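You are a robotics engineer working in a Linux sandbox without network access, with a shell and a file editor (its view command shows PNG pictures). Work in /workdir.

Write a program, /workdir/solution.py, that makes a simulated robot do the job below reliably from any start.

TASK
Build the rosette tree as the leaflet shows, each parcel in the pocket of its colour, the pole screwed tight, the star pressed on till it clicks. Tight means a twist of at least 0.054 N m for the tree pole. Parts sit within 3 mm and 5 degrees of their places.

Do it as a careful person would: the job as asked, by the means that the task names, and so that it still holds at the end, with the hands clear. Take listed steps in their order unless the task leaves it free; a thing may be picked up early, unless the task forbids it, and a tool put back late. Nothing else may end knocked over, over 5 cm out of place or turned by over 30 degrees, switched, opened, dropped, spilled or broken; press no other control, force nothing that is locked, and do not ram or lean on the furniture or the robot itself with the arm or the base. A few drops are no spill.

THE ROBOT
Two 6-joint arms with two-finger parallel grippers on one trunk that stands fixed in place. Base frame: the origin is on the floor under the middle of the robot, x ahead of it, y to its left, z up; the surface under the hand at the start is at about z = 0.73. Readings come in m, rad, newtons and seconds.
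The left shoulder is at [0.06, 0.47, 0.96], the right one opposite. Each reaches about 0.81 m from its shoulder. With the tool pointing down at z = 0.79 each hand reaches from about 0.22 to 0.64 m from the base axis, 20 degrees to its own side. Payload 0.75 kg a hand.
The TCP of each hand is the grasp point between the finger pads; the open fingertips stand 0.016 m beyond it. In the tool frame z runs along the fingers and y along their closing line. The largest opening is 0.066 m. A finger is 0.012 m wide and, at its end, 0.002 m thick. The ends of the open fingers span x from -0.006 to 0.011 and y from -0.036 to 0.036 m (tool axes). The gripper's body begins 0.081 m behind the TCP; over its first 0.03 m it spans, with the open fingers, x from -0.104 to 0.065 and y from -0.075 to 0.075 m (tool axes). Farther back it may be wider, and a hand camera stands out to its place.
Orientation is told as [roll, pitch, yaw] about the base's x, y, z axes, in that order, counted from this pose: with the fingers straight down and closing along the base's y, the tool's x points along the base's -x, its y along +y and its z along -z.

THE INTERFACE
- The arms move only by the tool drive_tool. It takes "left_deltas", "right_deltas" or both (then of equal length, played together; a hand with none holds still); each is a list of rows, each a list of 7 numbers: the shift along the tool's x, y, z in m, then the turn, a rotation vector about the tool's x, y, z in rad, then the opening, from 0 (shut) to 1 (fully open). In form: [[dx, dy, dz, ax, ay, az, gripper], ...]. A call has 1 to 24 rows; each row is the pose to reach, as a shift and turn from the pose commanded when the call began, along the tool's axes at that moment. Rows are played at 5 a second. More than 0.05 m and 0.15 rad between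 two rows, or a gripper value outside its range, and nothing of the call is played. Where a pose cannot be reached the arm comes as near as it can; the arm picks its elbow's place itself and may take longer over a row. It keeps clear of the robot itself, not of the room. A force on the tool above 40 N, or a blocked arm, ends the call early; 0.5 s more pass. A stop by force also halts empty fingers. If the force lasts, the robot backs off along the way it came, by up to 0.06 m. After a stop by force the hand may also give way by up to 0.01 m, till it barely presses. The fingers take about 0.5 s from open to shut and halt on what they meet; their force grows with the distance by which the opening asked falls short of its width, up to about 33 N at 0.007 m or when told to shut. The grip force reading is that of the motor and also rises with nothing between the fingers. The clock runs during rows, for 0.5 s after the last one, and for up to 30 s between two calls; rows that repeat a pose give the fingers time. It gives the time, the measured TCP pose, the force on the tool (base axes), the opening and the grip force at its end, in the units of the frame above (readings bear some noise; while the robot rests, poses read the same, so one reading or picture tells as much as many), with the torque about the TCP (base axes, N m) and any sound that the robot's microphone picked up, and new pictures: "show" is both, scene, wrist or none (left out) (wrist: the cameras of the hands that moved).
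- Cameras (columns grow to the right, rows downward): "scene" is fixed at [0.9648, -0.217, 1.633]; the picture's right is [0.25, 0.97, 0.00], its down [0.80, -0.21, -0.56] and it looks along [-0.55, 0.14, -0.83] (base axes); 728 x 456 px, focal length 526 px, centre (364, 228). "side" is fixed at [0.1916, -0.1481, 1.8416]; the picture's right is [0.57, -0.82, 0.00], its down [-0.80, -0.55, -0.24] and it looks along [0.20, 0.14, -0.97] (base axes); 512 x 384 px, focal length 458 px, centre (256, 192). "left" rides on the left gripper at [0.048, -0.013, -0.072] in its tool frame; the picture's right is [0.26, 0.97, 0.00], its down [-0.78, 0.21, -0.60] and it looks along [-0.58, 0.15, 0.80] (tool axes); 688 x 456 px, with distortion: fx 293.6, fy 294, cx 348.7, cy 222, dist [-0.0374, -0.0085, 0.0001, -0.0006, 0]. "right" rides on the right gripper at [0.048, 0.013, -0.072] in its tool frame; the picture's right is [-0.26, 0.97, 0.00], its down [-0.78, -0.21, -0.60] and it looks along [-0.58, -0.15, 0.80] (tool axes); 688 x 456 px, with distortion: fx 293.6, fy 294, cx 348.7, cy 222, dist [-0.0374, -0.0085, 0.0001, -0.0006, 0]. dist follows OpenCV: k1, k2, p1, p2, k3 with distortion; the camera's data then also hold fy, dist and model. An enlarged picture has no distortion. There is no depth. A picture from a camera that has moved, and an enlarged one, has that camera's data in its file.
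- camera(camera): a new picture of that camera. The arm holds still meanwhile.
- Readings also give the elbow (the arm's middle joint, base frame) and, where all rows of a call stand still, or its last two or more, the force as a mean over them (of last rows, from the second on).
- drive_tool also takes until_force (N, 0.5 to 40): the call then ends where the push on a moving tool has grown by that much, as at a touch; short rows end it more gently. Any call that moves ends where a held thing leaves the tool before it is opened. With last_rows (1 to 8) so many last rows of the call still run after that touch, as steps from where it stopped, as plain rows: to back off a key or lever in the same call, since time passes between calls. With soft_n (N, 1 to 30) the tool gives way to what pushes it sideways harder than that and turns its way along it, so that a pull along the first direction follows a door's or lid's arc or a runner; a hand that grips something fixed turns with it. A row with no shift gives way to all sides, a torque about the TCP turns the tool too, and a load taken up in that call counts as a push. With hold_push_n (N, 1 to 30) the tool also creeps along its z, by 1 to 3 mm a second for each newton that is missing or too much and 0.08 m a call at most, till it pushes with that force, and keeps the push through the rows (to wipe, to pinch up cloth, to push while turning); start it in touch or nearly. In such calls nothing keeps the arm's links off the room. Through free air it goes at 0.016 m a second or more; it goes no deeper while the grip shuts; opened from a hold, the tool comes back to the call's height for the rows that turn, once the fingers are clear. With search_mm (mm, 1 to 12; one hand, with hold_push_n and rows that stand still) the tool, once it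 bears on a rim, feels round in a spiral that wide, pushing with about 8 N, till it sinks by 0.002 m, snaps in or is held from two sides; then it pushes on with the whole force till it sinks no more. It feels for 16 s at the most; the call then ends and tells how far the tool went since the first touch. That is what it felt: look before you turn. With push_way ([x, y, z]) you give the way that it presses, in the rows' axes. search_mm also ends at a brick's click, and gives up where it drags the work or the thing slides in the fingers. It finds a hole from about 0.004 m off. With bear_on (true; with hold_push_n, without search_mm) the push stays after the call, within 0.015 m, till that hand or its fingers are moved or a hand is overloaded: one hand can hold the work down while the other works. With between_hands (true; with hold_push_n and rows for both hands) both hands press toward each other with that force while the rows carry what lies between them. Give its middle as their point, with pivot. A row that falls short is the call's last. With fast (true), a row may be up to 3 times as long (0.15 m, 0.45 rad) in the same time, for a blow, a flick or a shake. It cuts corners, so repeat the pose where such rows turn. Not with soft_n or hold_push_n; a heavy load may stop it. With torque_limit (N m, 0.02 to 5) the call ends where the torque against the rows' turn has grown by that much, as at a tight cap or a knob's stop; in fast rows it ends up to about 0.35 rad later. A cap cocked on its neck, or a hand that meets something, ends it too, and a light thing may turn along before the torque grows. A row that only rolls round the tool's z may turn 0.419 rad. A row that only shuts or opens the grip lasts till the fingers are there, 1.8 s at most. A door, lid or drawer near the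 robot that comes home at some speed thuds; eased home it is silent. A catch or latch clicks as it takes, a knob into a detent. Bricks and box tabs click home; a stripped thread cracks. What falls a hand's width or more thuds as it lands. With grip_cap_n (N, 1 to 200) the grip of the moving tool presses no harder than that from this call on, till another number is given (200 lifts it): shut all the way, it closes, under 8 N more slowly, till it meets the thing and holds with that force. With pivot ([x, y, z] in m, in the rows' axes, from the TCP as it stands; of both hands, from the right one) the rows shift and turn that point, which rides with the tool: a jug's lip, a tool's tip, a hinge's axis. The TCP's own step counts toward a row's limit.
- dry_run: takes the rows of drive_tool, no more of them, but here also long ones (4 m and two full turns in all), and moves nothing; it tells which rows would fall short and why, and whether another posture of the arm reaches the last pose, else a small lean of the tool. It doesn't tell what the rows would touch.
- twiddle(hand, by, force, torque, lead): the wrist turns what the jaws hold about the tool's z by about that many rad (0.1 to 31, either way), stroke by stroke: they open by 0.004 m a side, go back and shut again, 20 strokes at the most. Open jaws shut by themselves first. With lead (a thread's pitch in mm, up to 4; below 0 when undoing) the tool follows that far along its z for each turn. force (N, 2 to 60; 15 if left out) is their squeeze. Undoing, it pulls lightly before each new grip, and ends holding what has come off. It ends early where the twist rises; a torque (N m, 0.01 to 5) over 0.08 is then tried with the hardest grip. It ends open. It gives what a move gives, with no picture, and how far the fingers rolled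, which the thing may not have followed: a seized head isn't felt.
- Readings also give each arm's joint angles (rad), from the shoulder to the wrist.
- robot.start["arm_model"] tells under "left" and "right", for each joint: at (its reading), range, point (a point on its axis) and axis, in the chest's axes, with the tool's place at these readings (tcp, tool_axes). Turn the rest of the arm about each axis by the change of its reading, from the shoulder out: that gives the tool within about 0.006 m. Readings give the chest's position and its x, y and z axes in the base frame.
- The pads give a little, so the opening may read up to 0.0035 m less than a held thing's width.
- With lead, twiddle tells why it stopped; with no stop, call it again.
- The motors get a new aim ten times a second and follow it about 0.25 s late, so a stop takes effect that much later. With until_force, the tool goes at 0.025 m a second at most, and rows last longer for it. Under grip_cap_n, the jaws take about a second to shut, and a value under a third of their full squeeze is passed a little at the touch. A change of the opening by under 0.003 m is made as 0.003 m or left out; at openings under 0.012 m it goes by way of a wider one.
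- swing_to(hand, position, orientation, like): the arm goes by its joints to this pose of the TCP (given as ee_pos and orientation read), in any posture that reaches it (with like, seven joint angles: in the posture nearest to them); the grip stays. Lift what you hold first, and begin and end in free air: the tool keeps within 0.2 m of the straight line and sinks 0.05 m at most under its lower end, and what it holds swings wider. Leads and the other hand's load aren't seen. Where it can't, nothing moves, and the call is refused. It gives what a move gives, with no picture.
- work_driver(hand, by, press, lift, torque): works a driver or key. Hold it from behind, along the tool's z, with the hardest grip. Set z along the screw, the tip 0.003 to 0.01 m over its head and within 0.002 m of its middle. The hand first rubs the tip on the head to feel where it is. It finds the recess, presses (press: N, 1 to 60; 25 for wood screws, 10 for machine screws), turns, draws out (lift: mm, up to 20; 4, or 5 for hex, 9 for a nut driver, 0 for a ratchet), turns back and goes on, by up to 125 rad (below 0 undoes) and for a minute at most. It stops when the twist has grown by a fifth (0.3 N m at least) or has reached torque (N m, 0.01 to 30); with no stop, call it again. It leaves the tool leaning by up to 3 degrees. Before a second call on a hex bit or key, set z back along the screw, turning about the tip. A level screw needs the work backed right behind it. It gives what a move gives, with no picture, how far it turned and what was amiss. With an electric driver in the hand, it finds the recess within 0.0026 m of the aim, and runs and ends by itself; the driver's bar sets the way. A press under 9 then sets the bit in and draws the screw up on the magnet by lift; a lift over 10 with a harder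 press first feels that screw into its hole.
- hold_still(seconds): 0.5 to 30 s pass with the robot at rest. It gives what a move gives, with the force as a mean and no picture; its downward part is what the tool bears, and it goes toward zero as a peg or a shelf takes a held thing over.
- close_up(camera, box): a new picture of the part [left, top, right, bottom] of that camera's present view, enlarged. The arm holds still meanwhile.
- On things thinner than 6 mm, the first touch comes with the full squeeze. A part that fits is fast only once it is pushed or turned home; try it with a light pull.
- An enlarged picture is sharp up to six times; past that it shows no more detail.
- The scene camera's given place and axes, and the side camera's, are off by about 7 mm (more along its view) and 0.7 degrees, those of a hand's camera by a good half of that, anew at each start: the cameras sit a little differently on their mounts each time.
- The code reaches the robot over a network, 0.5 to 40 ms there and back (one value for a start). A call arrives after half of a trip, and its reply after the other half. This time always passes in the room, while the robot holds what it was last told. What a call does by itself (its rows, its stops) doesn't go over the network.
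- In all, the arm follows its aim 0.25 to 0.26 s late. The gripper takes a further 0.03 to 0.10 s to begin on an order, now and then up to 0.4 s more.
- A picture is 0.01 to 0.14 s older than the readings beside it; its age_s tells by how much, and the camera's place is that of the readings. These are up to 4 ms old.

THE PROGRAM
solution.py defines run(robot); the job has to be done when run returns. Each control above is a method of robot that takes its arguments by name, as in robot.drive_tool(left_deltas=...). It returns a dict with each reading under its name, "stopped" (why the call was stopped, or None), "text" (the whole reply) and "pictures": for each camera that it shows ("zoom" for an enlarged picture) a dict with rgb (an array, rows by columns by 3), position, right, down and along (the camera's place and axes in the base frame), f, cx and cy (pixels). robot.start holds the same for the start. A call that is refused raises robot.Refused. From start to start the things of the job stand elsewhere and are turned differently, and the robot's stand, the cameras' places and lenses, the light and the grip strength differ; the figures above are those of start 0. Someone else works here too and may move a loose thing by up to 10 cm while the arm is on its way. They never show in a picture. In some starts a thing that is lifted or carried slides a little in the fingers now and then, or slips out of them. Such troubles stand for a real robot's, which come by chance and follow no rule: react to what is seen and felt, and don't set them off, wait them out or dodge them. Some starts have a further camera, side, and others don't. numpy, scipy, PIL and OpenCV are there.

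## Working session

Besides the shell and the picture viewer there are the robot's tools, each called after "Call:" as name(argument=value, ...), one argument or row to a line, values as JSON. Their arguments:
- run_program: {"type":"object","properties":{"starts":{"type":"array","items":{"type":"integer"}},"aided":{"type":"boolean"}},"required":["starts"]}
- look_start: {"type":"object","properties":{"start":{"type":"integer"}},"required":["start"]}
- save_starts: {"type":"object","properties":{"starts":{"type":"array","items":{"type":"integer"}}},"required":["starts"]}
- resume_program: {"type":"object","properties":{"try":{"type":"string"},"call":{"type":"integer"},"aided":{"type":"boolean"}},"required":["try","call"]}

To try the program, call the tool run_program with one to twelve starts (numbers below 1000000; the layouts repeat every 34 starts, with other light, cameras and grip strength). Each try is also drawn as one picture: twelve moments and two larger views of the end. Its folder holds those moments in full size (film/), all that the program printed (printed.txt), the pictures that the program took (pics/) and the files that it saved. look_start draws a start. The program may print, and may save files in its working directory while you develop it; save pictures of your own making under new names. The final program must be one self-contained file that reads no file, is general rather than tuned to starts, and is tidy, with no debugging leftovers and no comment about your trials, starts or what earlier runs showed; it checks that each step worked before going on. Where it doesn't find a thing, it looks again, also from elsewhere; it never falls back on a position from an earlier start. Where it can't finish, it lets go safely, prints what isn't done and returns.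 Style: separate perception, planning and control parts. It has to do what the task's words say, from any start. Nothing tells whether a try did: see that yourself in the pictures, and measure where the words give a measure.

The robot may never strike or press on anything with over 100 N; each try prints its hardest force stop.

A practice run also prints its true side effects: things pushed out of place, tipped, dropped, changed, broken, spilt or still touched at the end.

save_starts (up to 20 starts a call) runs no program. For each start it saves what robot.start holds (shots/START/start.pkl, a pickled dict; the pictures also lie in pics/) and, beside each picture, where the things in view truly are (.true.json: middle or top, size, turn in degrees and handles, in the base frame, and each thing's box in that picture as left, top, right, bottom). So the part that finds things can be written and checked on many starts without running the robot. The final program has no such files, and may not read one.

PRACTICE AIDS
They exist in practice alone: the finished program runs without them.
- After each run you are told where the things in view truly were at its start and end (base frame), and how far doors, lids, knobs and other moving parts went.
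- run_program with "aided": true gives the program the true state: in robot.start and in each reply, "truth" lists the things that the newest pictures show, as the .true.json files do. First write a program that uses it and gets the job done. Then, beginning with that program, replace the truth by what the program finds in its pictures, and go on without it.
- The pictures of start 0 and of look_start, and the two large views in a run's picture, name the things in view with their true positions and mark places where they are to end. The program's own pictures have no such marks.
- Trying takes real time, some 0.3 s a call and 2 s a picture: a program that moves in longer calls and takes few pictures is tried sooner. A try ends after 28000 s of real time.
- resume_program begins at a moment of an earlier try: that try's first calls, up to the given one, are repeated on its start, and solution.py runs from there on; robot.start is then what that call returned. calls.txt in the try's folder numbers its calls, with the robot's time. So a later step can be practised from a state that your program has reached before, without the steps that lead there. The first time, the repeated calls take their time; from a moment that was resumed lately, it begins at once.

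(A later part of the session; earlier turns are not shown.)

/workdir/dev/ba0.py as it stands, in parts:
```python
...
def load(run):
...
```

```bash
cd /workdir && cat src/30_views.py src/35_fit.py
```

```text
# =============================================================================================
# Perception: pictures and self-calibration
# =============================================================================================

class View:
    """A picture with its camera; `read` is the camera's pose as told, `pose` the true one."""

    def __init__(self, picture, side):
        self.side = side
        self.rgb = np.ascontiguousarray(picture["rgb"])
        f = picture["f"]
        self.K = np.array([[f, 0, picture["cx"]], [0, picture.get("fy", f), picture["cy"]], [0, 0, 1.0]])
        self.dist = np.array(picture.get("dist", np.zeros(5)), float)
        axes = np.array([picture["right"], picture["down"], picture["along"]]).T
        self.read = self.pose = Pose(Rotation.from_matrix(axes).as_matrix(), picture["position"])
        self.size = self.rgb.shape[1::-1]
        self.screens, self.cache = [], {}

    def blurred(self, sigma):
        level = max(-1, round(2 * math.log2(sigma)))
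        if level not in self.cache:
            self.cache[level] = cv2.GaussianBlur(self.rgb.astype(np.float32), (0, 0), 2 ** (level / 2))
        return self.cache[level]

    def project(self, points):
        """Pixels of world points; those behind or far beside the camera land outside."""
        local = (np.asarray(points) - self.pose.p) @ self.pose.R
        xy = local[..., :2] / np.maximum(local[..., 2:], 1e-4)
        r2 = np.minimum((xy ** 2).sum(-1, keepdims=True), 3.0)
        xy = xy * (1 + r2 * (self.dist[0] + r2 * self.dist[1]))
        return xy * [self.K[0, 0], self.K[1, 1]] + self.K[:2, 2]

    def normalised(self, pixels):
        pixels = np.asarray(pixels, float).reshape(-1, 1, 2)
        return cv2.undistortPointsIter(pixels, self.K, self.dist, None, None, (3, 20, 1e-9))[:, 0]

    def rays(self, pixels):
        xy = self.normalised(pixels)
        return unit(np.c_[xy, np.ones(len(xy))]) @ self.pose.R.T

    def onto_level(self, pixels, height):
        rays = self.rays(pixels)
        return self.pose.p + rays * ((height - self.pose.p[2]) / rays[:, 2:])

    def inside(self, pixels, border=0):
        return ((pixels >= border) & (pixels <= np.array(self.size) - 1 - border)).all(-1)


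def find_features(view, sift):
    """SIFT features away from the black fingers: normalised places and descriptors."""
    grey = cv2.cvtColor(view.rgb, cv2.COLOR_RGB2GRAY)
    bright = np.percentile(grey, 80)
    dark = (cv2.GaussianBlur(view.rgb.max(2), (0, 0), 1.5) < 0.33 * bright).astype(np.uint8)
    dark = cv2.dilate(cv2.morphologyEx(dark, cv2.MORPH_OPEN, np.ones((15, 15))), np.ones((17, 17)))
    keys, descriptors = sift.detectAndCompute(cv2.convertScaleAbs(grey, alpha=140 / bright), 1 - dark)
    return view.normalised([k.pt for k in keys]), np.sqrt(descriptors / descriptors.sum(1, keepdims=True))


def match_features(first, second):
    """Index pairs of features that look alike and agree on one relative pose."""
    distance = np.sqrt(np.maximum(2 - 2 * first[1] @ second[1].T, 0))
    best, nearest = distance.argmin(1), np.partition(distance, 1, axis=1)
    mutual = distance.argmin(0)[best] == np.arange(len(best))
    a = np.flatnonzero((nearest[:, 0] < 0.78 * nearest[:, 1]) & mutual)
    if len(a) < 16:
        return []
    _, agree = cv2.findEssentialMat(first[0][a], second[0][best[a]], np.eye(3), cv2.USAC_FAST, 0.99, 0.003, 300)
    if agree is None or agree.sum() < 12:
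        return []
    a = a[agree.ravel() > 0]
    return zip(a, best[a])


def find_tracks(views):
    """Features seen in three views or more, as arrays: view index, track index, normalised place."""
    sift = cv2.SIFT_create(1000, contrastThreshold=0.02, enable_precise_upscale=True)
    features = [find_features(view, sift) for view in views]
    track_of = {}
    for i, j in itertools.combinations(range(len(views)), 2):
        for a, b in match_features(features[i], features[j]):
            one, other = track_of.setdefault((i, a), {i: a}), track_of.setdefault((j, b), {j: b})
            if not one.keys() & other.keys():
                one.update(other)
                track_of.update(dict.fromkeys(other.items(), one))
    tracks = [t for t in {id(t): t for t in track_of.values()}.values() if len(t) >= 3]
    seen = [(i, k, features[i][0][a]) for k, track in enumerate(tracks) for i, a in track.items()]
    return tuple(np.array(column) for column in zip(*seen))


def sum_by(index, values):
    total = np.zeros((index.max() + 1,) + values.shape[1:])
    np.add.at(total, index, values)
    return total


def calibrate(arms, views):
    """Finds each arm's encoder offsets and its camera's mounting error by bundle adjustment.

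    Gives the features' places in the world and the median miss in pixels.
    """
    view_of, track_of, seen = find_tracks(views)
    prior = np.tile([0.03, 0.02, 0.02, 0.06, 0.06, 0.06] + [0.004] * 3 + [0.007] * 2, len(arms))

    def cameras(x):
        for arm, error in zip(arms.values(), x.reshape(len(arms), -1)):
            arm.offsets, arm.lens_error = error[:6].copy(), Pose(rot_exp([*error[9:], 0]), error[6:9])
        poses = [arms[v.side].true_camera(v) for v in views]
        return np.array([c.p for c in poses]), np.array([c.R for c in poses])

    x = np.zeros(len(prior))
    P, R = cameras(x)
    rays = unit(np.einsum("nij,nj->ni", R[view_of], np.c_[seen, np.ones(len(seen))]))
    across = np.eye(3) - rays[:, :, None] * rays[:, None, :]
    points = np.linalg.solve(sum_by(track_of, across + 1e-3 * np.eye(3)),
                             sum_by(track_of, across @ P[view_of][..., None] + 1e-3 * (P[view_of] + 0.4 * rays)[..., None]))[..., 0]
    f = views[0].K[0, 0]
    for step in range(14):
        P, R = cameras(x)
        moves = [cameras(x + 1e-6 * e) for e in np.eye(len(x))]
        by_error = np.stack([np.c_[p - P, rot_log(r @ R.transpose(0, 2, 1))] for p, r in moves], -1) / 1e-6
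        offset = points[track_of] - P[view_of]
        local = np.einsum("nji,nj->ni", R[view_of], offset)
        depth = np.maximum(local[:, 2:], 0.03)
        miss = (local[:, :2] / depth - seen) * f
        slope = np.concatenate([np.tile(np.eye(2), (len(miss), 1, 1)), -(local[:, :2] / depth)[..., None]], 2)
        J_point = f / depth[..., None] * slope @ R[view_of].transpose(0, 2, 1)
        J_error = np.concatenate([-J_point, np.cross(J_point, offset[:, None])], 2) @ by_error[view_of]
        size = np.linalg.norm(miss, axis=1)
        weight = ((local[:, 2] > 0.03) / (1 + (size / max(0.6, 16 * 0.6 ** step)) ** 2) / 0.25)[:, None, None]
        to_error, to_point = (weight * J_error).transpose(0, 2, 1), (weight * J_point).transpose(0, 2, 1)
        inverse = np.linalg.inv(sum_by(track_of, to_point @ J_point) + 100 * np.eye(3))
        coupling, pull = sum_by(track_of, to_error @ J_point), sum_by(track_of, to_point @ miss[..., None])
        reduced = coupling @ inverse
        H = (to_error @ J_error).sum(0) + np.diag(prior ** -2) - (reduced @ coupling.transpose(0, 2, 1)).sum(0)
        g = (to_error @ miss[..., None]).sum(0)[:, 0] + x / prior ** 2 - (reduced @ pull).sum(0)[:, 0]
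        change = -np.linalg.solve(H, g)
        points -= (inverse @ (pull + (change @ coupling)[..., None]))[..., 0]
        x += change
    for view, p, r in zip(views, *cameras(x)):
        view.pose, view.tool = Pose(r, p), arms[view.side].links.forward(view.motor + arms[view.side].offsets)
    return points[sum_by(track_of, 1.0 * (size < 1)) >= 3], np.median(size)
# =============================================================================================
# Perception: fitting a shape's edges to pictures
# =============================================================================================

def sample(image, pixels):
    pixels = pixels.astype(np.float32)
    return cv2.remap(image, pixels[..., 0], pixels[..., 1], cv2.INTER_LINEAR, borderMode=cv2.BORDER_REPLICATE)


class Edges:
    """A solid's outline in one view: pixels, their normals, and how they follow a change of pose."""

    def __init__(self, solid, pose, view, spacing, screens):
        eye = view.pose.p
        points, along = solid.outline(pose.inverse().apply(eye), spacing)
        points, along = pose.apply(points), along @ pose.R.T
        pixels = view.project(points)
        seen = view.inside(pixels, 4)
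        for screen, place in screens:
            back = place.inverse()
            seen &= ~screen.hides(back.apply(points), back.apply(eye))
        points, along, self.pixels = points[seen], along[seen], pixels[seen]
        slope = (view.project(points[:, None] + 1e-5 * np.eye(3)) - self.pixels[:, None]) / 1e-5
        self.by_pose = np.concatenate([slope, np.cross((points - pose.p)[:, :, None], slope, axis=1)], 1)
        tangent = np.einsum("ni,nij->nj", along, slope)
        self.normals = unit(tangent[:, ::-1] * [1, -1] + 1e-9)
        self.scale = view.K[0, 0] / np.linalg.norm(points - eye, axis=1)
        self.weights = np.minimum(np.linalg.norm(tangent, axis=1) / self.scale, 1)
        self.view = view

    def profiles(self, reach, count=15):
        """The strength of the picture's edges at offsets, in pixels, across the outline."""
        step = max(0.5, reach * np.median(self.scale) / count)
        image = self.view.blurred(0.8 * step)
        offsets = np.arange(-count - 1, count + 2) * step
        colours = sample(image, self.pixels[:, None] + offsets[:, None] * self.normals[:, None])
        change = colours[:, 2:] - colours[:, :-2]
        change = np.linalg.norm(change + 1.5 * (change - change.mean(2, keepdims=True)), axis=2)
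        return offsets[1:-1], change, colours.mean(2)[:, 1:-1] + 25

    def find(self, reach):
        """For each point the offset of the likeliest edge, and its weight."""
        offsets, change, brightness = self.profiles(reach)
        strength = change / brightness
        strength = strength / (strength + 0.25)
        peak = (change[:, 1:-1] >= change[:, :-2]) & (change[:, 1:-1] > change[:, 2:])
        score = (strength ** 2 * np.exp(-2 * (offsets / offsets[-1]) ** 2))[:, 1:-1] * peak
        rows, best = np.arange(len(score)), score.argmax(1) + 1
        a, b, c = (change[rows, best + k] for k in (-1, 0, 1))
        fine = np.clip(0.5 * (c - a) / np.maximum(2 * b - a - c, 1e-6), -0.5, 0.5)
        return offsets[best] + fine * (offsets[1] - offsets[0]), strength[rows, best] * peak.any(1)

    def evidence(self, changes, grain):
        """How well the outline lies on edges after each of many small changes of pose."""
        step = max(1.0, grain * np.median(self.scale))
        image = self.view.blurred(0.7 * step)
        pixels = self.pixels + np.einsum("ki,nij->knj", changes, self.by_pose)
        one, other = (sample(image, pixels + side * step * self.normals) for side in (-1, 1))
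        change = one - other
        change = np.linalg.norm(change + 1.5 * (change - change.mean(2, keepdims=True)), axis=2)
        strength = change / ((one + other).mean(2) / 2 + 25)
        return (strength / (strength + 0.5) * self.view.inside(pixels)) @ self.weights


class Fit:
    """A solid's pose as found in some views; `support` is the share of its outline that is there."""

    def __init__(self, solid, views, pose, spread, spacing=0.001, screens=()):
        """`spread` is how far the pose may be from the guess: shifts and turns in base axes."""
        self.solid, self.views, self.spacing = solid, views, spacing
        self.guess = self.pose = pose
        self.prior = np.diag(np.array(spread, float) ** -2) if np.ndim(spread) == 1 else spread
        self.screens = [[*screens, *view.screens] for view in views]
        self.support = self.score = 0.0

    def edges(self):
        found = [Edges(self.solid, self.pose, v, self.spacing, s) for v, s in zip(self.views, self.screens)]
        return [edges for edges in found if len(edges.pixels)]

    def move(self, change):
        self.pose = Pose(rot_exp(change[3:]) @ self.pose.R, self.pose.p + change[:3])

    def search(self, radius, grain, axes=np.eye(3)[:2]):
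        """Tries all shifts within a radius along two axes."""
        steps = np.arange(-int(radius / grain), int(radius / grain) + 1) * grain
        shifts = np.array([s for s in itertools.product(steps, steps) if math.hypot(*s) <= radius]) @ axes
        changes, edges = np.c_[shifts, 0 * shifts], self.edges()
        if edges:
            scores = sum(e.evidence(changes, grain) for e in edges) / sum(e.weights.sum() for e in edges)
            self.move(changes[scores.argmax()])
            self.score, self.guess = scores.max(), self.pose
        return self

    def refine(self, reaches=(0.002, 0.0012, 0.0007, 0.0005)):
        for reach in reaches:
            edges = self.edges()
            if not edges:
                break
            found = [e.find(reach) for e in edges]
            scale = np.concatenate([e.scale for e in edges])
            miss = np.concatenate([offsets for offsets, _ in found]) / scale
            strength = np.concatenate([strength for _, strength in found])
            share = np.concatenate([e.weights for e in edges])
            J = np.concatenate([np.einsum("nij,nj->ni", e.by_pose, e.normals) for e in edges]) / scale[:, None]
            drift = np.r_[self.pose.p - self.guess.p, rot_log(self.pose.R @ self.guess.R.T)]
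            change, noise = np.zeros(6), np.hypot(0.0002, 1 / scale)
            for width in (0.6, 0.4, 0.3, 0.25):
                left = miss - J @ change
                weight = share * strength / noise ** 2 / (1 + (left / np.maximum(width * reach, 0.5 / scale)) ** 2) ** 2
                self.information = J.T @ (weight[:, None] * J) + self.prior
                change = np.linalg.solve(self.information, J.T @ (weight * miss) - self.prior @ drift)
            self.move(change)
            there = (np.abs(miss - J @ change) < noise) & (strength > 0.25)
            self.support, self.length = there @ share / share.sum(), share.sum() * self.spacing
        return self
```

```bash
cd /workdir && cat dev/build.sh dev/devtools.py dev/x5.py dev/e4.py dev/e7.py tmp/pre.py tmp/show.py
```

```text
#!/bin/bash
# usage: build.sh [dev files...]
cd /workdir
python3 - "$@" <<'P'
import glob,sys
parts=[open(f).read().strip('\n') for f in sorted(glob.glob('src/*.py'))]
if len(sys.argv)>1: parts+=[open('dev/devtools.py').read()]+[open(f).read() for f in sys.argv[1:]]
open('solution.py','w').write('\n\n\n'.join(parts)+'\n')
P
python3 -m py_compile solution.py
import pickle, time, os, sys
np.set_printoptions(precision=4, suppress=True, linewidth=200)
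class Rec:
    """records calls"""
    def __init__(s, robot): s._r=robot; s.start=robot.start; s.Refused=robot.Refused; s.log=[]; s.n=0
    def __getattr__(s, name):
        f=getattr(s._r,name)
        def call(**kw):
            r=f(**kw); s.n+=1
            with open('calls.log','a') as o:
                o.write(f"#{s.n} {name} "+str({k:(len(v) if k.endswith('deltas') else v) for k,v in kw.items()})[:200]+' | '+' ; '.join(l for l in r.get('text','').split('\n') if not l.startswith(('left_','right_','chest')))+'\n')
            return r
        return call
def view_pack(v):
    d={k:x for k,x in v.__dict__.items() if k not in('cache','screens')}
    for k in list(d):
        if isinstance(d[k],Pose): d[k]=('pose',d[k].R,d[k].p)
    d['rgb']=cv2.imencode('.png',v.rgb)[1]
    return d
def view_unpack(d):
    v=View.__new__(View); v.__dict__.update({k:(Pose(x[1],x[2]) if isinstance(x,tuple) and len(x)==3 and isinstance(x[0],str) else x) for k,x in d.items()}); v.rgb=cv2.imdecode(d['rgb'],1); v.cache={}; v.screens=[(Solid(*finger_lofts(v.width)),v.tool)] if hasattr(v,'width') else []; return v
def save_views(name, views, **extra): pickle.dump(dict(views=[view_pack(v) for v in views], **extra), open(name,'wb'))
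def load_views(name):
    d=pickle.load(open(name,'rb')); d['views']=[view_unpack(v) for v in d['views']]; return d
CAL5={'left': [-0.02107, 0.00244, 0.00072, 0.01541, -0.03959, -0.01833, 0.00445, 0.00176, 0.00222, 0.00509, -0.00204, 0.0], 'right': [-0.0071, 0.00862, -0.00505, -0.02361, 0.0393, 0.04427, -2e-05, -0.00039, 0.00252, 0.00727, -0.0055, 0.0]}
def arms5(robot):
    A={s:Arm(robot,s) for s in('left','right')}
    for s,a in A.items():
        c=np.array(CAL5[s]); a.offsets=c[:6]; a.lens_error=Pose(rot_exp(c[9:]),c[6:9]); a.opening=min(1,a.width/FULL_OPENING)
    return A['left'],A['right']
def park(a):
    s=1 if a.side=='left' else -1
    return a.solve(Pose(tool_axes(0,0.3),[0.25,0.5*s,1.1]),np.zeros(6))
SHOTS=[];NAMES=[]
def zoom_at(a,X,half,name=None):
    v=a.last if hasattr(a,'last') else a.look()
    a.last=v; v=copy.copy(v); v.pose=a.pose@v.tool.inverse()@v.pose
    c=v.project(np.array(X)); d=np.linalg.norm(np.array(X)-v.pose.p); h=min(228,max(38,half/d*294))
    b=np.array([c[0]-1.5*h,c[1]-h,c[0]+1.5*h,c[1]+h]); b[[0,2]]+=max(0,-b[0])-max(0,b[2]-688); b[[1,3]]+=max(0,-b[1])-max(0,b[3]-456)
    z=a.look(b); z.other=[x.pose for x in ARMS]; z.other=[(p.R,p.p) for p in z.other]; SHOTS.append(z); NAMES.append(name); return z
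import copy
def at(X,heading,lean,G=(0.0035,0,0.008)):
    R=tool_axes(heading,lean); return Pose(R,np.array(X)-R@np.array(G))
def rep(a,n): print(n,'res',((a.motor-a.aim_joints)*1e3).round(0),'q',a.q.round(2),'w',a.width,'F',a.force,a.reply[a.side+'_grasp_force'],[l for l in a.reply['text'].split('\n') if 'reach' in l or 'sound' in l.lower() or 'hear' in l])
def done(): save_views('shots.pkl',SHOTS,names=NAMES)
def resumed(robot,cap=None,shut=()):
    robot=Rec(robot); robot.start=dict(robot.start)
    global ARMS
    for k in('arm_model','chest position'):
        if k not in robot.start: robot.start[k]=MODEL5[k]
    ARMS=arms5(robot)
    for a in ARMS:
        if a.side in shut: a.opening=0
        a.swing(a.q-a.lag(a.q,0))
    return robot,*ARMS
def about(a,centre,angle,dz=0.0,**kw):
    s=a.pose; n=int(abs(angle)/0.1)+1; path=[a.q]
    for k in range(1,n+1): path.append(a.solve(s.turned(rot_z(angle*k/n),centre).shifted([0,0,dz*k/n]),path[-1]))
    a.follow(path[1:],**kw)
MODEL5= {'arm_model': {'left': {'at': [1.05715, 0.32411, 0.0, 1.05086, 0.00052, 1.77779, 1.05575], 'range': [[-3.05433, 3.05433], [-1.81514, 1.22173], [0.0, 0.0], [0.03491, 3.10669], [-3.05433, 3.05433], [-1.8326, 2.19911], [-3.05433, 3.05433]], 'point': [[0.06, 0.47, -0.0481], [0.06, 0.47, 0.0], [0.06, 0.47, 0.0], [0.1347, 0.3376, 0.2654], [0.2311, 0.1668, 0.3044], [0.2793, 0.0814, 0.3238], [0.2787, 0.0824, 0.2191]], 'axis': [[0.0, 0.0, -1.0], [0.8709, 0.4914, 0.0], [0.0, 0.0, 0.0], [0.8709, 0.4914, 0.0], [-0.482, 0.8543, -0.1947], [0.871, 0.4913, -0.0005], [0.0059, -0.0095, 0.9999]], 'slides': [False, False, False, False, False, False, False], 'tcp': [0.2782, 0.0833, 0.1241], 'tool_axes': [[-1.0, 0.0006, 0.0051], [0.0006, 1.0, 0.0095], [-0.0051, 0.0095, -0.9999]]}, 'right': {'at': [0.63198, 0.22829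, 0.0, 1.4111, 0.00122, 1.51547, 0.62989], 'range': [[-3.05433, 3.05433], [-1.81514, 1.22173], [0.0, 0.0], [0.03491, 3.10669], [-3.05433, 3.05433], [-1.8326, 2.19911], [-3.05433, 3.05433]], 'point': [[0.06, -0.47, -0.048], [0.06, -0.47, 0.0], [0.06, -0.47, 0.0], [0.1616, -0.3956, 0.2787], [0.3226, -0.2778, 0.265], [0.4031, -0.2188, 0.2581], [0.4019, -0.2195, 0.1534]], 'axis': [[0.0, 0.0, 1.0], [-0.5907, 0.8069, 0.0], [0.0, 0.0, 0.0], [-0.5907, 0.8069, 0.0], [0.805, 0.5893, -0.0687], [-0.5906, 0.8069, 0.0013], [-0.0115, -0.0068, -0.9999]], 'slides': [False, False, False, False, False, False, False], 'tcp': [0.4009, -0.2202, 0.0584], 'tool_axes': [[-0.9999, -0.0011, 0.0107], [-0.0011, 1.0, -0.0068], [-0.0107, -0.0068, -0.9999]]}}, 'chest position': [-0.0001, 0.0002, 0.9601]}
def odd(r): return [x for x in r.reply['text'].split('\n') if not x.startswith(('left_','right_','chest','t:','right joints','left joints'))]
CAL=[((0.30,0.42,1.02),0.0,-0.25),((0.42,0.42,0.98),0.5,0.0),((0.42,0.30,0.92),1.1,0.3),((0.33,0.22,0.98),0.2,-0.2),((0.40,0.12,0.90),0.9,0.6),((0.36,0.05,0.95),0.1,0.15),((0.28,0.0,0.93),0.9,0.1),((0.40,0.2,1.02),0.2,0.8),((0.35,0.25,0.87),0.6,0.2)]
def zoom_at(a,X,half):
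    v=a.look(); c=v.project(np.array(X)); d=np.linalg.norm(np.array(X)-v.pose.p); h=max(38,half/d*294)
    b=np.array([c[0]-1.5*h,c[1]-h,c[0]+1.5*h,c[1]+h]); b[[0,2]]+=max(0,-b[0])-max(0,b[2]-688); b[[1,3]]+=max(0,-b[1])-max(0,b[3]-456)
    return [v,a.look(b)]
def park(a):
    s=1 if a.side=='left' else -1
    return a.solve(Pose(tool_axes(0,0.3),[0.25,0.5*s,1.1]),np.zeros(6))
def start_up(robot):
    A={s:Arm(robot,s) for s in('left','right')}; views=[]
    for a in A.values(): a.swing(park(a))
    for a in A.values():
        s=1 if a.side=='left' else -1
        for p,h,l in CAL:
            a.follow([a.solve(Pose(tool_axes(-s*h,l),np.array(p)*[1,s,1]),np.zeros(6))],rest=2); views.append(a.look())
        a.follow([park(a)])
    pts,m=calibrate(A,views); print(len(pts),m,[(a.offsets,a.lens_error.p) for a in A.values()])
    return A,views,pts
def run(robot):
    A,views,pts=start_up(robot)
    save_views('cal.pkl',views,pts=pts)
    r,l=A['right'],A['left']; out=[]; names=[]
    def shot(a,name,X,heading,lean,back,half,up=0.0):
        R=tool_axes(heading,lean); X=np.array(X)
        d=R@unit(np.array([-0.048,-0.013*(1 if a.side=='right' else -1),0.072]))
        g=Pose(R,X-back*d+[0,0,up])
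        hi=Pose(R,[min(g.p[0],0.42),g.p[1],max(0.9,g.p[2])])
        a.follow([a.solve(hi,np.zeros(6))]); a.line(g); e0=a.pose.p-g.p; n=robot.n; e=a.settle(g); print(name,(e0*1e3).round(1),round(e*1e3,2),robot.n-n,a.force); a.relax()
        vs=zoom_at(a,X,half); out.extend(vs); names.extend([name+'_w',name]); a.line(hi)
    robot=Rec(robot); r.robot=l.robot=robot
    shot(r,'large',[0.442,-0.217,0.755],0.6,0.1,0.07,0.02)
    shot(r,'large2',[0.442,-0.217,0.755],0.6,0.7,0.09,0.04,0.02)
    shot(r,'bead',[0.302,-0.008,0.744],1.0,0.0,0.07,0.02)
    shot(r,'bead2',[0.302,-0.008,0.744],1.0,0.6,0.07,0.02,0.02)
    shot(r,'star',[0.29,-0.16,0.748],0.9,-0.2,0.07,0.04)
    shot(r,'star2',[0.29,-0.16,0.748],0.4,0.5,0.09,0.04,0.02)
    shot(r,'star3',[0.29,-0.16,0.748],1.8,0.3,0.09,0.04,0.02)
    shot(r,'tiny',[0.31,-0.365,0.755],0.3,0.0,0.07,0.03)
    shot(r,'base',[0.48,-0.07,0.76],0.7,0.0,0.12,0.08)
    shot(r,'base2',[0.48,-0.07,0.76],0.7,0.3,0.08,0.02)
    shot(r,'cup',[0.575,-0.165,0.765],0.5,0.4,0.12,0.025,0.01)
    shot(r,'poletop',[0.575,-0.165,0.98],0.5,0.6,0.13,0.025)
    shot(r,'poletop2',[0.575,-0.165,0.98],0.1,1.0,0.15,0.025)
    shot(r,'trunk',[0.567,0.004,0.775],0.7,0.35,0.14,0.03,0.02)
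    save_views('geo.pkl',out,names=names)
    # gripper from the side
    out=[]
    r.follow([r.solve(Pose(tool_axes(0,0),[0.35,-0.1,0.93]),np.zeros(6))])
    l.follow([l.solve(Pose(tool_axes(-np.pi/2,1.0),[0.35,0.13,1.05]),np.zeros(6))],rest=3)
    for h,w in((0,0.066),(np.pi/2,0.066),(np.pi/2,0.022),(np.pi/2,0.0),(0,0),(-np.pi/2,0.022),(np.pi/4,0.022),(np.pi,0.022)):
        r.follow([r.solve(Pose(tool_axes(h,0),[0.35,-0.1,0.93]))]); r.grip(w); r.relax()
        vs=zoom_at(l,[0.35,-0.1,1.0],0.105)+zoom_at(l,[0.35,-0.1,0.935],0.03)[1:]+[r.look()]
        for v in vs: v.other=r.pose; v.owidth=r.width
        out+=vs; print(w,r.width)
    save_views('grip.pkl',out)
def run(robot):
    robot,l,r=resumed(robot)
    H=np.array([0.4716,-0.0655,0.7598]); T=H+[0.0,0,0.118]; G=np.array([0.0035,0,0.008])
    t=robot.close_up(camera='left',box=[300,60,420,140]).get('truth'); print(str(t)[:1500])
    r.line(at(T,0,1.4,G))
    for gz in (-0.015,-0.006,0.0,0.004,0.007,0.010,0.013):
        G=np.array([0.0035,0,gz])
        r.grip(0.02,rows=3); r.line(at(T+[0,0,0.06],0.75,1.4,G)); r.line(at(T+[0,0,0.05],0.75,1.4,G)); r.settle(at(T+[0,0,0.05],0.75,1.4,G),0.001,tries=3)
        r.grip(0,rows=5,grip_cap_n=200); print('gz',gz,'w',r.width,r.reply['right_grasp_force'],end=' | ')
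        for dz in(0.02,0.0,-0.02):
            try: r.line(at(T+[0,0,dz],0.75,1.4,G),rest=3,learn=False,pace=0.2)
            except Trouble: print('stop',odd(r)); r.swing(r.q); break
            P=r.pose.inverse().apply(np.r_[T[:2],r.pose.p[2]])
            print(round(((r.pose.apply(G)-T)[2]-0.05)*1e3,1),r.force[2],r.width,round(P[2]*1e3,1),end=' | ')
        print(); r.relax()
    done()
import glob
for f in sorted(glob.glob('/workdir/src/*.py')): exec(open(f).read())
exec(open('/workdir/dev/devtools.py').read())
exec(open('/workdir/dev/plot.py').read())
import json
class FakeRobot:
    def __init__(s,i): s.start=pickle.load(open(f'/workdir/shots/{i}/start.pkl','rb'))
def ortho(v,origin,ex,ey,xr,yr,s=4000,step=0.01,gain=1.0,grid_on=True):
    xs=np.arange(xr[0],xr[1],1/s); ys=np.arange(yr[0],yr[1],1/s)
    P=np.array(origin)+xs[None,:,None]*np.array(ex)+ys[:,None,None]*np.array(ey)
    px=v.project(P).astype(np.float32)
    im=cv2.remap(v.rgb[...,::-1],px[...,0],px[...,1],cv2.INTER_CUBIC)
    if gain!=1: im=(255*(im/255.)**(1/gain)).astype(np.uint8)
    im=np.ascontiguousarray(im)
    if grid_on:
        ov=im.copy()
        for x in np.arange(np.ceil(xr[0]/step),xr[1]/step):
            c=int(round((x*step-xr[0])*s)); cv2.line(ov,(c,0),(c,im.shape[0]),(0,255,255) if x else (0,0,255),1)
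        for y in np.arange(np.ceil(yr[0]/step),yr[1]/step):
            c=int(round((y*step-yr[0])*s)); cv2.line(ov,(0,c),(im.shape[1],c),(0,255,255) if y else (0,0,255),1)
        im=cv2.addWeighted(im,0.65,ov,0.35,0)
        for x in np.arange(np.ceil(xr[0]/step),xr[1]/step): cv2.putText(im,'%g'%round(x*step*1e3,1),(int((x*step-xr[0])*s)-8,10),0,0.35,(255,255,255))
        for y in np.arange(np.ceil(yr[0]/step),yr[1]/step): cv2.putText(im,'%g'%round(y*step*1e3,1),(0,int((y*step-yr[0])*s)+3),0,0.35,(255,255,255))
    return im
def tri(vs,pxs):
    A=np.zeros((3,3)); b=np.zeros(3)
    for v,p in zip(vs,pxs):
        r=v.rays([p])[0]; M=np.eye(3)-np.outer(r,r); A+=M; b+=M@v.pose.p
    X=np.linalg.solve(A,b); return X,[np.linalg.norm(v.project(X)-p).round(1) for v,p in zip(vs,pxs)]
def circ(v,pxs,z):
    P=v.onto_level(pxs,z)[:,:2]; s=np.linalg.lstsq(np.c_[2*P,np.ones(len(P))],(P**2).sum(1),rcond=None)[0]
    return s[:2],2e3*np.sqrt(s[2]+s[:2]@s[:2])
def draw(fit,k=0,crop=True,size=460,col=(0,255,255),im=None):
    v=fit.views[k]; e=Edges(fit.solid,fit.pose,v,fit.spacing,fit.screens[k]); im=np.ascontiguousarray(v.rgb[...,::-1])
    lo,hi=(np.maximum(e.pixels.min(0)-25,0).astype(int),np.minimum(e.pixels.max(0)+25,v.size).astype(int)) if crop and len(e.pixels) else (np.zeros(2,int),np.array(v.size))
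    s=size/max(hi-lo); im=cv2.resize(im[lo[1]:hi[1],lo[0]:hi[0]],None,fx=s,fy=s,interpolation=cv2.INTER_CUBIC)
    for p in (e.pixels-lo+0.5)*s-0.5: cv2.circle(im,tuple((p*16).astype(int).tolist()),12,col,-1,cv2.LINE_AA,4)
    return np.ascontiguousarray(im[::-1,::-1])
def tell(n,f): 
    C=np.sqrt(np.diag(np.linalg.inv(f.information))) if hasattr(f,'information') else np.zeros(6)
    print(n,(f.pose.p*1e3).round(2),'tilt',np.degrees(f.pose.R[:2,2]).round(2),'sup %.2f sc %.2f'%(f.support,f.score),'sd',(C[:3]*1e3).round(2),np.degrees(C[3:]).round(1))
def big_set(st):
    fn=f'/workdir/tmp/big{st}.pkl'
    if os.path.exists(fn): return load_views(fn)
    run=f'/workdir/runs/004_start{st}'
    L=pickle.load(open(run+'/log.pkl','rb')); fs=[f for f in sorted(glob.glob(run+'/pics/*.png')) if not f.split('/')[-1].startswith('000')]
    arms={s:Arm(FakeRobot(st),s) for s in('left','right')}; views=[]
    for r,f in zip([r for r in L if r['tag']=='pic'],fs):
        v=View(dict(r['pic'],rgb=cv2.imread(f)[...,::-1]),r['cam']); v.motor=arms[v.side].links.from_readings(r['q']); v.width=0.066; views.append(v)
    pts,m=calibrate(arms,views[::2])
    for v in views: v.pose=arms[v.side].true_camera(v); v.tool=arms[v.side].links.forward(v.motor+arms[v.side].offsets)
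    save_views(fn,views,pts=pts,cal={s:np.r_[a.offsets,a.lens_error.p,rot_log(a.lens_error.R)] for s,a in arms.items()}); return load_views(fn)
def solve_dims(make,x0,groups,reach=0.0008,sp=0.001,S=[.01,.01,.01,.1,.1,.1],rounds=4,free=None):
    """groups: list of (views, pose). Gauss-Newton on the dimensions with a pose per group."""
    x=np.array(x0,float); poses=[p for _,p in groups]; free=range(len(x)) if free is None else free
    for it in range(rounds):
        solid=make(*x); H=np.eye(len(x))*1.0; g=np.zeros(len(x)); alts=[make(*(x+0.01*np.eye(len(x))[k])) for k in range(len(x))]
        for gi,(vs,_) in enumerate(groups):
            f=Fit(solid,vs,poses[gi],S,sp).refine((2*reach,reach,reach)); poses[gi]=f.pose; Js=[];ms=[];ws=[]
            for e in f.edges():
                off,st=e.find(reach); v=e.view
                # nearest model edge for each point
                A,B=[v.project(f.pose.apply(solid.edges[:,k])) for k in(0,1)]; d=B-A
                t=np.clip(((e.pixels[:,None]-A)*d).sum(2)/((d*d).sum(1)+1e-9),0,1); dist=np.linalg.norm(A+t[...,None]*d-e.pixels[:,None],axis=2)
                front=solid.facing(f.pose.inverse().apply(v.pose.p))[solid.sides].sum(1); dist[:,~((front==1)|(solid.sharp&(front==2)))]=1e9
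                w=dist.argmin(1); t=t[np.arange(len(w)),w][:,None]
                def px(s): return v.project(f.pose.apply(s.edges[w,0]*(1-t)+s.edges[w,1]*t))
                Jx=np.stack([((px(a)-px(solid))*e.normals).sum(1)/0.01*(k in free) for k,a in enumerate(alts)],1)
                Js.append(np.c_[np.einsum("nij,nj->ni",e.by_pose,e.normals),Jx]/e.scale[:,None]); m=off/e.scale; ms.append(m)
                ws.append(st*e.weights/np.hypot(0.0002,1/e.scale)**2/(1+(m/np.maximum(0.4*reach,0.7/e.scale))**2)**2)
            J=np.concatenate(Js);m=np.concatenate(ms);w=np.concatenate(ws); N=J.T@(w[:,None]*J); b=J.T@(w*m); Ci=np.linalg.inv(N[:6,:6]+f.prior)
            H+=N[6:,6:]-N[6:,:6]@Ci@N[:6,6:]; g+=b[6:]-N[6:,:6]@Ci@b[:6]
        x+=np.linalg.solve(H,g)
    print('dims',x.round(2),'sd',np.sqrt(np.diag(np.linalg.inv(H))).round(2),[(p.p*1e3).round(1) for p in poses]); return x,poses
exec(open('tmp/pre.py').read())
# usage: show.py run cols scale crop [names...]
run=sorted(glob.glob('runs/*'))[-1] if sys.argv[1]=='last' else glob.glob(f'runs/{int(sys.argv[1]):03d}_*')[0]; cols=int(sys.argv[2]); sc=float(sys.argv[3]); cr=float(sys.argv[4])
d=load_views(run+'/shots.pkl'); ims=[]
for n,v in zip(d['names'],d['views']):
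    if len(sys.argv)>5 and not any(n==a or (a.endswith('*') and n.startswith(a[:-1])) for a in sys.argv[5:]): continue
    im=v.rgb[::-1,::-1,::-1]; h,w=im.shape[:2]; a,b=int(h*(1-cr)/2),int(w*(1-cr)/2); im=im[a:h-a,b:w-b]
    im=cv2.resize(np.ascontiguousarray(im),None,fx=sc,fy=sc,interpolation=cv2.INTER_AREA); cv2.putText(im,str(n),(4,14),0,0.5,(0,255,255)); ims.append(im)
grid(ims,cols)
```

View /workdir/shots/5/pics/000_scene.png

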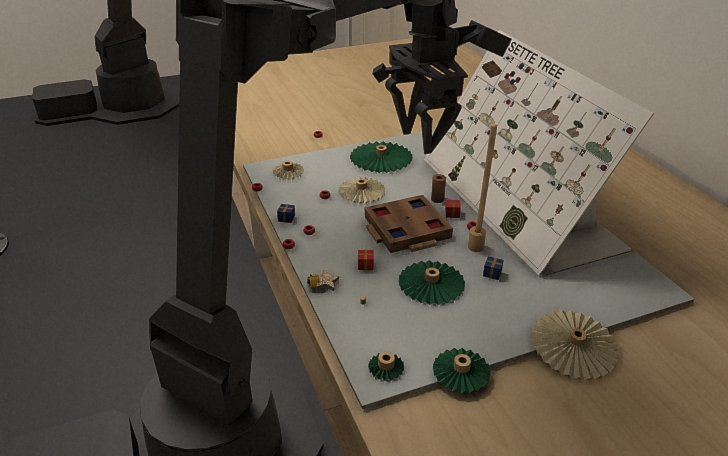

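```bash
cd /workdir && ls shots/5/pics runs/002_start5 | head -40; cat dev/plot.py; python3 -c "
import json
d=json.load(open('shots/5/pics/000_scene.true.json')); print(json.dumps(d)[:3000])"
```

```text
runs/002_start5:
base.png
calls.txt
film
film.png
leaf.png
leaf1.png
leaf2.png
leaf3.png
leaf4.png
pics
pole_bot.png
pole_top.png
printed.txt
ros.png
solution.py
star.png

shots/5/pics:
000_left.json
000_left.png
000_left.true.json
000_right.json
000_right.png
000_right.true.json
000_scene.json
000_scene.png
000_scene.true.json
000_side.json
000_side.png
000_side.true.json
import cv2,numpy as np
COL=[(200,0,0),(0,0,220),(0,150,0),(0,140,200),(150,0,150),(100,100,100)]
def plot(series,w=750,h=240,title=''):
    im=np.full((h,w,3),255,np.uint8)
    series=[(np.arange(len(s)),np.array(s,float)) if not isinstance(s,tuple) else (np.array(s[0],float),np.array(s[1],float)) for s in series]
    x0=min(s[0].min() for s in series);x1=max(s[0].max() for s in series);y0=min(np.nanmin(s[1]) for s in series);y1=max(np.nanmax(s[1]) for s in series)+1e-12
    X=lambda x:(50+(x-x0)/(x1-x0+1e-12)*(w-60)); Y=lambda y:(h-15-(y-y0)/(y1-y0)*(h-30))
    for v in np.linspace(y0,y1,5): cv2.line(im,(50,int(Y(v))),(w,int(Y(v))),(225,)*3); cv2.putText(im,'%.4g'%v,(0,int(Y(v))+4),0,0.38,(0,0,0))
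    for v in np.linspace(x0,x1,6): cv2.putText(im,'%.4g'%v,(int(X(v))-15,h-2),0,0.38,(0,0,0))
    for k,(x,y) in enumerate(series):
        ok=np.isfinite(y); P=np.c_[X(x[ok]),Y(y[ok])].astype(np.int32); cv2.polylines(im,[P],False,COL[k%6],1,cv2.LINE_AA)
        for p in P: cv2.circle(im,tuple(p.tolist()),1,COL[k%6],-1)
    cv2.putText(im,title,(60,12),0,0.45,(0,0,0)); return im
def grid(ims,cols,path='/workdir/tmp/a.png',size=None):
    if size: ims=[cv2.resize(i,size,interpolation=cv2.INTER_AREA) for i in ims]
    h=max(i.shape[0] for i in ims); w=max(i.shape[1] for i in ims)
    ims=[cv2.copyMakeBorder(i,0,h-i.shape[0],0,w-i.shape[1],cv2.BORDER_CONSTANT) for i in ims]
    while len(ims)%cols: ims.append(ims[0]*0)
    cv2.imwrite(path,np.vstack([np.hstack(ims[k:k+cols]) for k in range(0,len(ims),cols)]))
{"time_s": 0.0, "things": [{"name": "red toy parcel", "centre": [0.36, -0.136, 0.751], "size": [0.026, 0.026, 0.024], "yaw": 157.0, "tilt": 0, "foot_top_z": [0.739, 0.763], "box": [358, 250, 374, 270]}, {"name": "blue toy parcel", "centre": [0.276, 0.049, 0.751], "size": [0.026, 0.026, 0.024], "yaw": -32.0, "tilt": 0, "foot_top_z": [0.739, 0.763], "box": [277, 204, 295, 223]}, {"name": "red toy parcel", "centre": [0.569, -0.052, 0.751], "size": [0.026, 0.026, 0.024], "yaw": -116.0, "tilt": 0, "foot_top_z": [0.739, 0.763], "box": [445, 200, 461, 218]}, {"name": "blue toy parcel", "centre": [0.545, -0.234, 0.751], "size": [0.026, 0.026, 0.024], "yaw": 135.0, "tilt": 0, "foot_top_z": [0.739, 0.763], "box": [483, 256, 504, 280]}, {"name": "tree trunk", "centre": [0.567, 0.004, 0.764], "size": [0.026, 0.026, 0.05], "yaw": -104.0, "tilt": 0, "foot_top_z": [0.739, 0.789], "box": [431, 174, 446, 203]}, {"name": "giant green rosette", "centre": [0.532, 0.202, 0.751], "size": [0.136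, 0.129, 0.024], "yaw": -90.0, "tilt": 0, "foot_top_z": [0.739, 0.763], "box": [350, 141, 413, 173]}, {"name": "red spacer bead", "centre": [0.443, 0.367, 0.735], "size": [0.022, 0.022, 0.01], "yaw": 123.0, "tilt": 0, "foot_top_z": [0.73, 0.74], "box": [313, 131, 323, 138]}, {"name": "huge cream rosette", "centre": [0.571, -0.416, 0.749], "size": [0.122, 0.116, 0.024], "yaw": -99.0, "tilt": 7, "foot_top_z": [0.729, 0.77], "box": [532, 310, 619, 380]}, {"name": "red spacer bead", "centre": [0.367, 0.095, 0.744], "size": [0.022, 0.022, 0.01], "yaw": 81.0, "tilt": 0, "foot_top_z": [0.739, 0.749], "box": [319, 190, 331, 199]}, {"name": "large green rosette", "centre": [0.442, -0.217, 0.75], "size": [0.107, 0.102, 0.023], "yaw": -90.0, "tilt": 0, "foot_top_z": [0.739, 0.762], "box": [399, 260, 465, 305]}, {"name": "red spacer bead", "centre": [0.251, 0.173, 0.744], "size": [0.022, 0.022, 0.01], "yaw": -5.0, "tilt": 0, "foot_top_z": [0.739, 0.749], "box": [252, 183, 263, 192]}, {"name": "medium cream rosette", "centre": [0.442, 0.09, 0.75], "size": [0.093, 0.088, 0.022], "yaw": -90.0, "tilt": 0, "foot_top_z": [0.739, 0.761], "box": [338, 177, 385, 203]}, {"name": "red spacer bead", "centre": [0.256, -0.035, 0.744], "size": [0.022, 0.022, 0.01], "yaw": -129.0, "tilt": 0, "foot_top_z": [0.739, 0.749], "box": [282, 239, 295, 249]}, {"name": "small green rosette", "centre": [0.395, -0.4, 0.75], "size": [0.078, 0.075, 0.021], "yaw": 68.0, "tilt": 0, "foot_top_z": [0.739, 0.76], "box": [433, 348, 491, 393]}, {"name": "red spacer bead", "centre": [0.302, -0.008, 0.744], "size": [0.022, 0.022, 0.01], "yaw": -50.0, "tilt": 0, "foot_top_z": [0.739, 0.749], "box": [303, 225, 315, 235]}, {"name": "little cream rosette", "centre": [0.328, 0.219, 0.749], "size": [0.064, 0.061, 0.021], "yaw":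 49.0, "tilt": 0, "foot_top_z": [0.739, 0.76], "box": [273, 160, 304, 179]}]}
```

View /workdir/runs/002_start5/leaf.png

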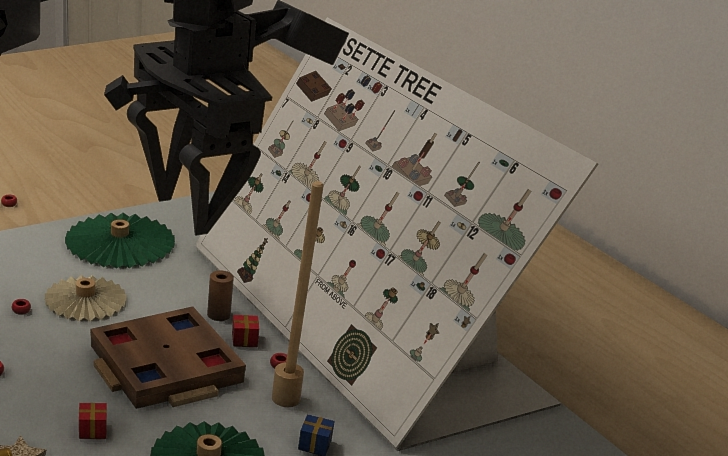

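```bash
cd /workdir && cat dev/e8.py dev/e6.py; tail -5 runs/013_start5/calls.txt; ls runs
```

```text
def run(robot):
    global ARMS
    robot=Rec(robot); l,r=ARMS=arms5(robot)
    l.swing(park(l)); r.swing(r.solve(Pose(tool_axes(0.6,0.5),[0.46,-0.1,0.85])))
    log=[]
    for j,way in((0,1),(1,1),(2,-1),(4,1),(1,-1),(0,-1),(2,1),(4,-1),(3,1)):
        c=r.motor-r.lag(r.q,0); w=np.eye(6)[j]*way
        for k in range(22):
            if k==3: c[j]=(r.motor-r.lag(r.q,w))[j]
            if 3<k<12: c=c+w*0.001
            if k==16: c[j]=(r.motor-r.lag(r.q,w))[j]+0.01*way
            if k==19: c=r.motor-r.lag(r.q,0)
            r.swing(c+r.offsets); log.append((j,way,c.copy(),r.motor.copy(),r.reply['right_ee_pos'],r.reply['t'],r.force))
    pickle.dump(log,open('log.pkl','wb'))
def run(robot):
    global ARMS
    robot=Rec(robot); l,r=ARMS=arms5(robot)
    l.swing(park(l)); r.swing(park(r))
    def dry(p,R):
        step=r.aim.inverse()@Pose(R,p)
        t=robot.dry_run(right_deltas=[[*step.p.tolist(),*rot_log(step.R).tolist(),1.0]])['text']; return t[:200]
    r.swing(r.solve(Pose(tool_axes(np.pi/2,0),[0.35,-0.1,0.80])))
    print(dry([0.1,-0.1,0.80],tool_axes(np.pi/2,0)))
    r.swing(r.solve(Pose(tool_axes(np.pi/2,0),[0.35,-0.1,0.95])))
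    r.swing(r.solve(Pose(tool_axes(np.pi/2,0),[0.12,-0.1,0.95])))
    print(dry([0.12,-0.1,0.75],tool_axes(np.pi/2,0)))
    r.swing(r.solve(Pose(tool_axes(0.5,1.0),[0.45,-0.25,0.95])))
    l.swing(l.solve(Pose(tool_axes(-1.0,0.7),[0.37,0.10,0.87])))
    P=np.array([0.5565,-0.169,0.86]); h=0.55; lean=1.4
    r.opening=0.5
    r.follow([r.solve(at(P-0.05*level(h),h,lean))]); rep(r,'pre')
    zoom_at(r,P,0.05,'pole_pre')
    r.line(at(P,h,lean)); print(r.settle(at(P,h,lean))); rep(r,'at')
    zoom_at(r,P,0.03,'pole_at')
    r.grip(0,rows=8,grip_cap_n=15); rep(r,'gripped')
    zoom_at(r,P,0.03,'pole_grip')
    r.line(at(P+[0,0,0.045],h,lean),pace=0.3); rep(r,'lifted')
    zoom_at(r,P+[0,0,0.045],0.03,'pole_lift')
    zoom_at(l,P+[0,0,-0.06],0.03,'pole_lift_l')
    H=np.array([0.4734,-0.0634,0.758]); T=H+[0,0,0.118+0.02]
    r.line(at([P[0],P[1],0.93],h,lean)); r.line(at([H[0],H[1],0.93],0.75,lean)); r.line(at(T,0.75,lean)); print(r.settle(at(T,0.75,lean))); rep(r,'over')
    r.relax()
    zoom_at(l,H+[0,0,0.02],0.02,'over_l'); zoom_at(l,H+[0,0,0.13],0.14,'over_l_wide'); zoom_at(r,H+[0,0,0.02],0.02,'over_r'); SHOTS.append(r.look()); NAMES.append('wide_r')
    done()
161 263.9 s drive_tool
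162 263.9 s close_up
163 265.1 s drive_tool
164 265.1 s close_up
165 266.3 s drive_tool
002_start5
003_start5
004_start0
004_start5
004_start8
005_start5
006_start5
007_start5
008_start5
009_start5
010_start5
011_start5
012_start5
013_start5
014_start5
015_start5
016_start5
017_start5
```

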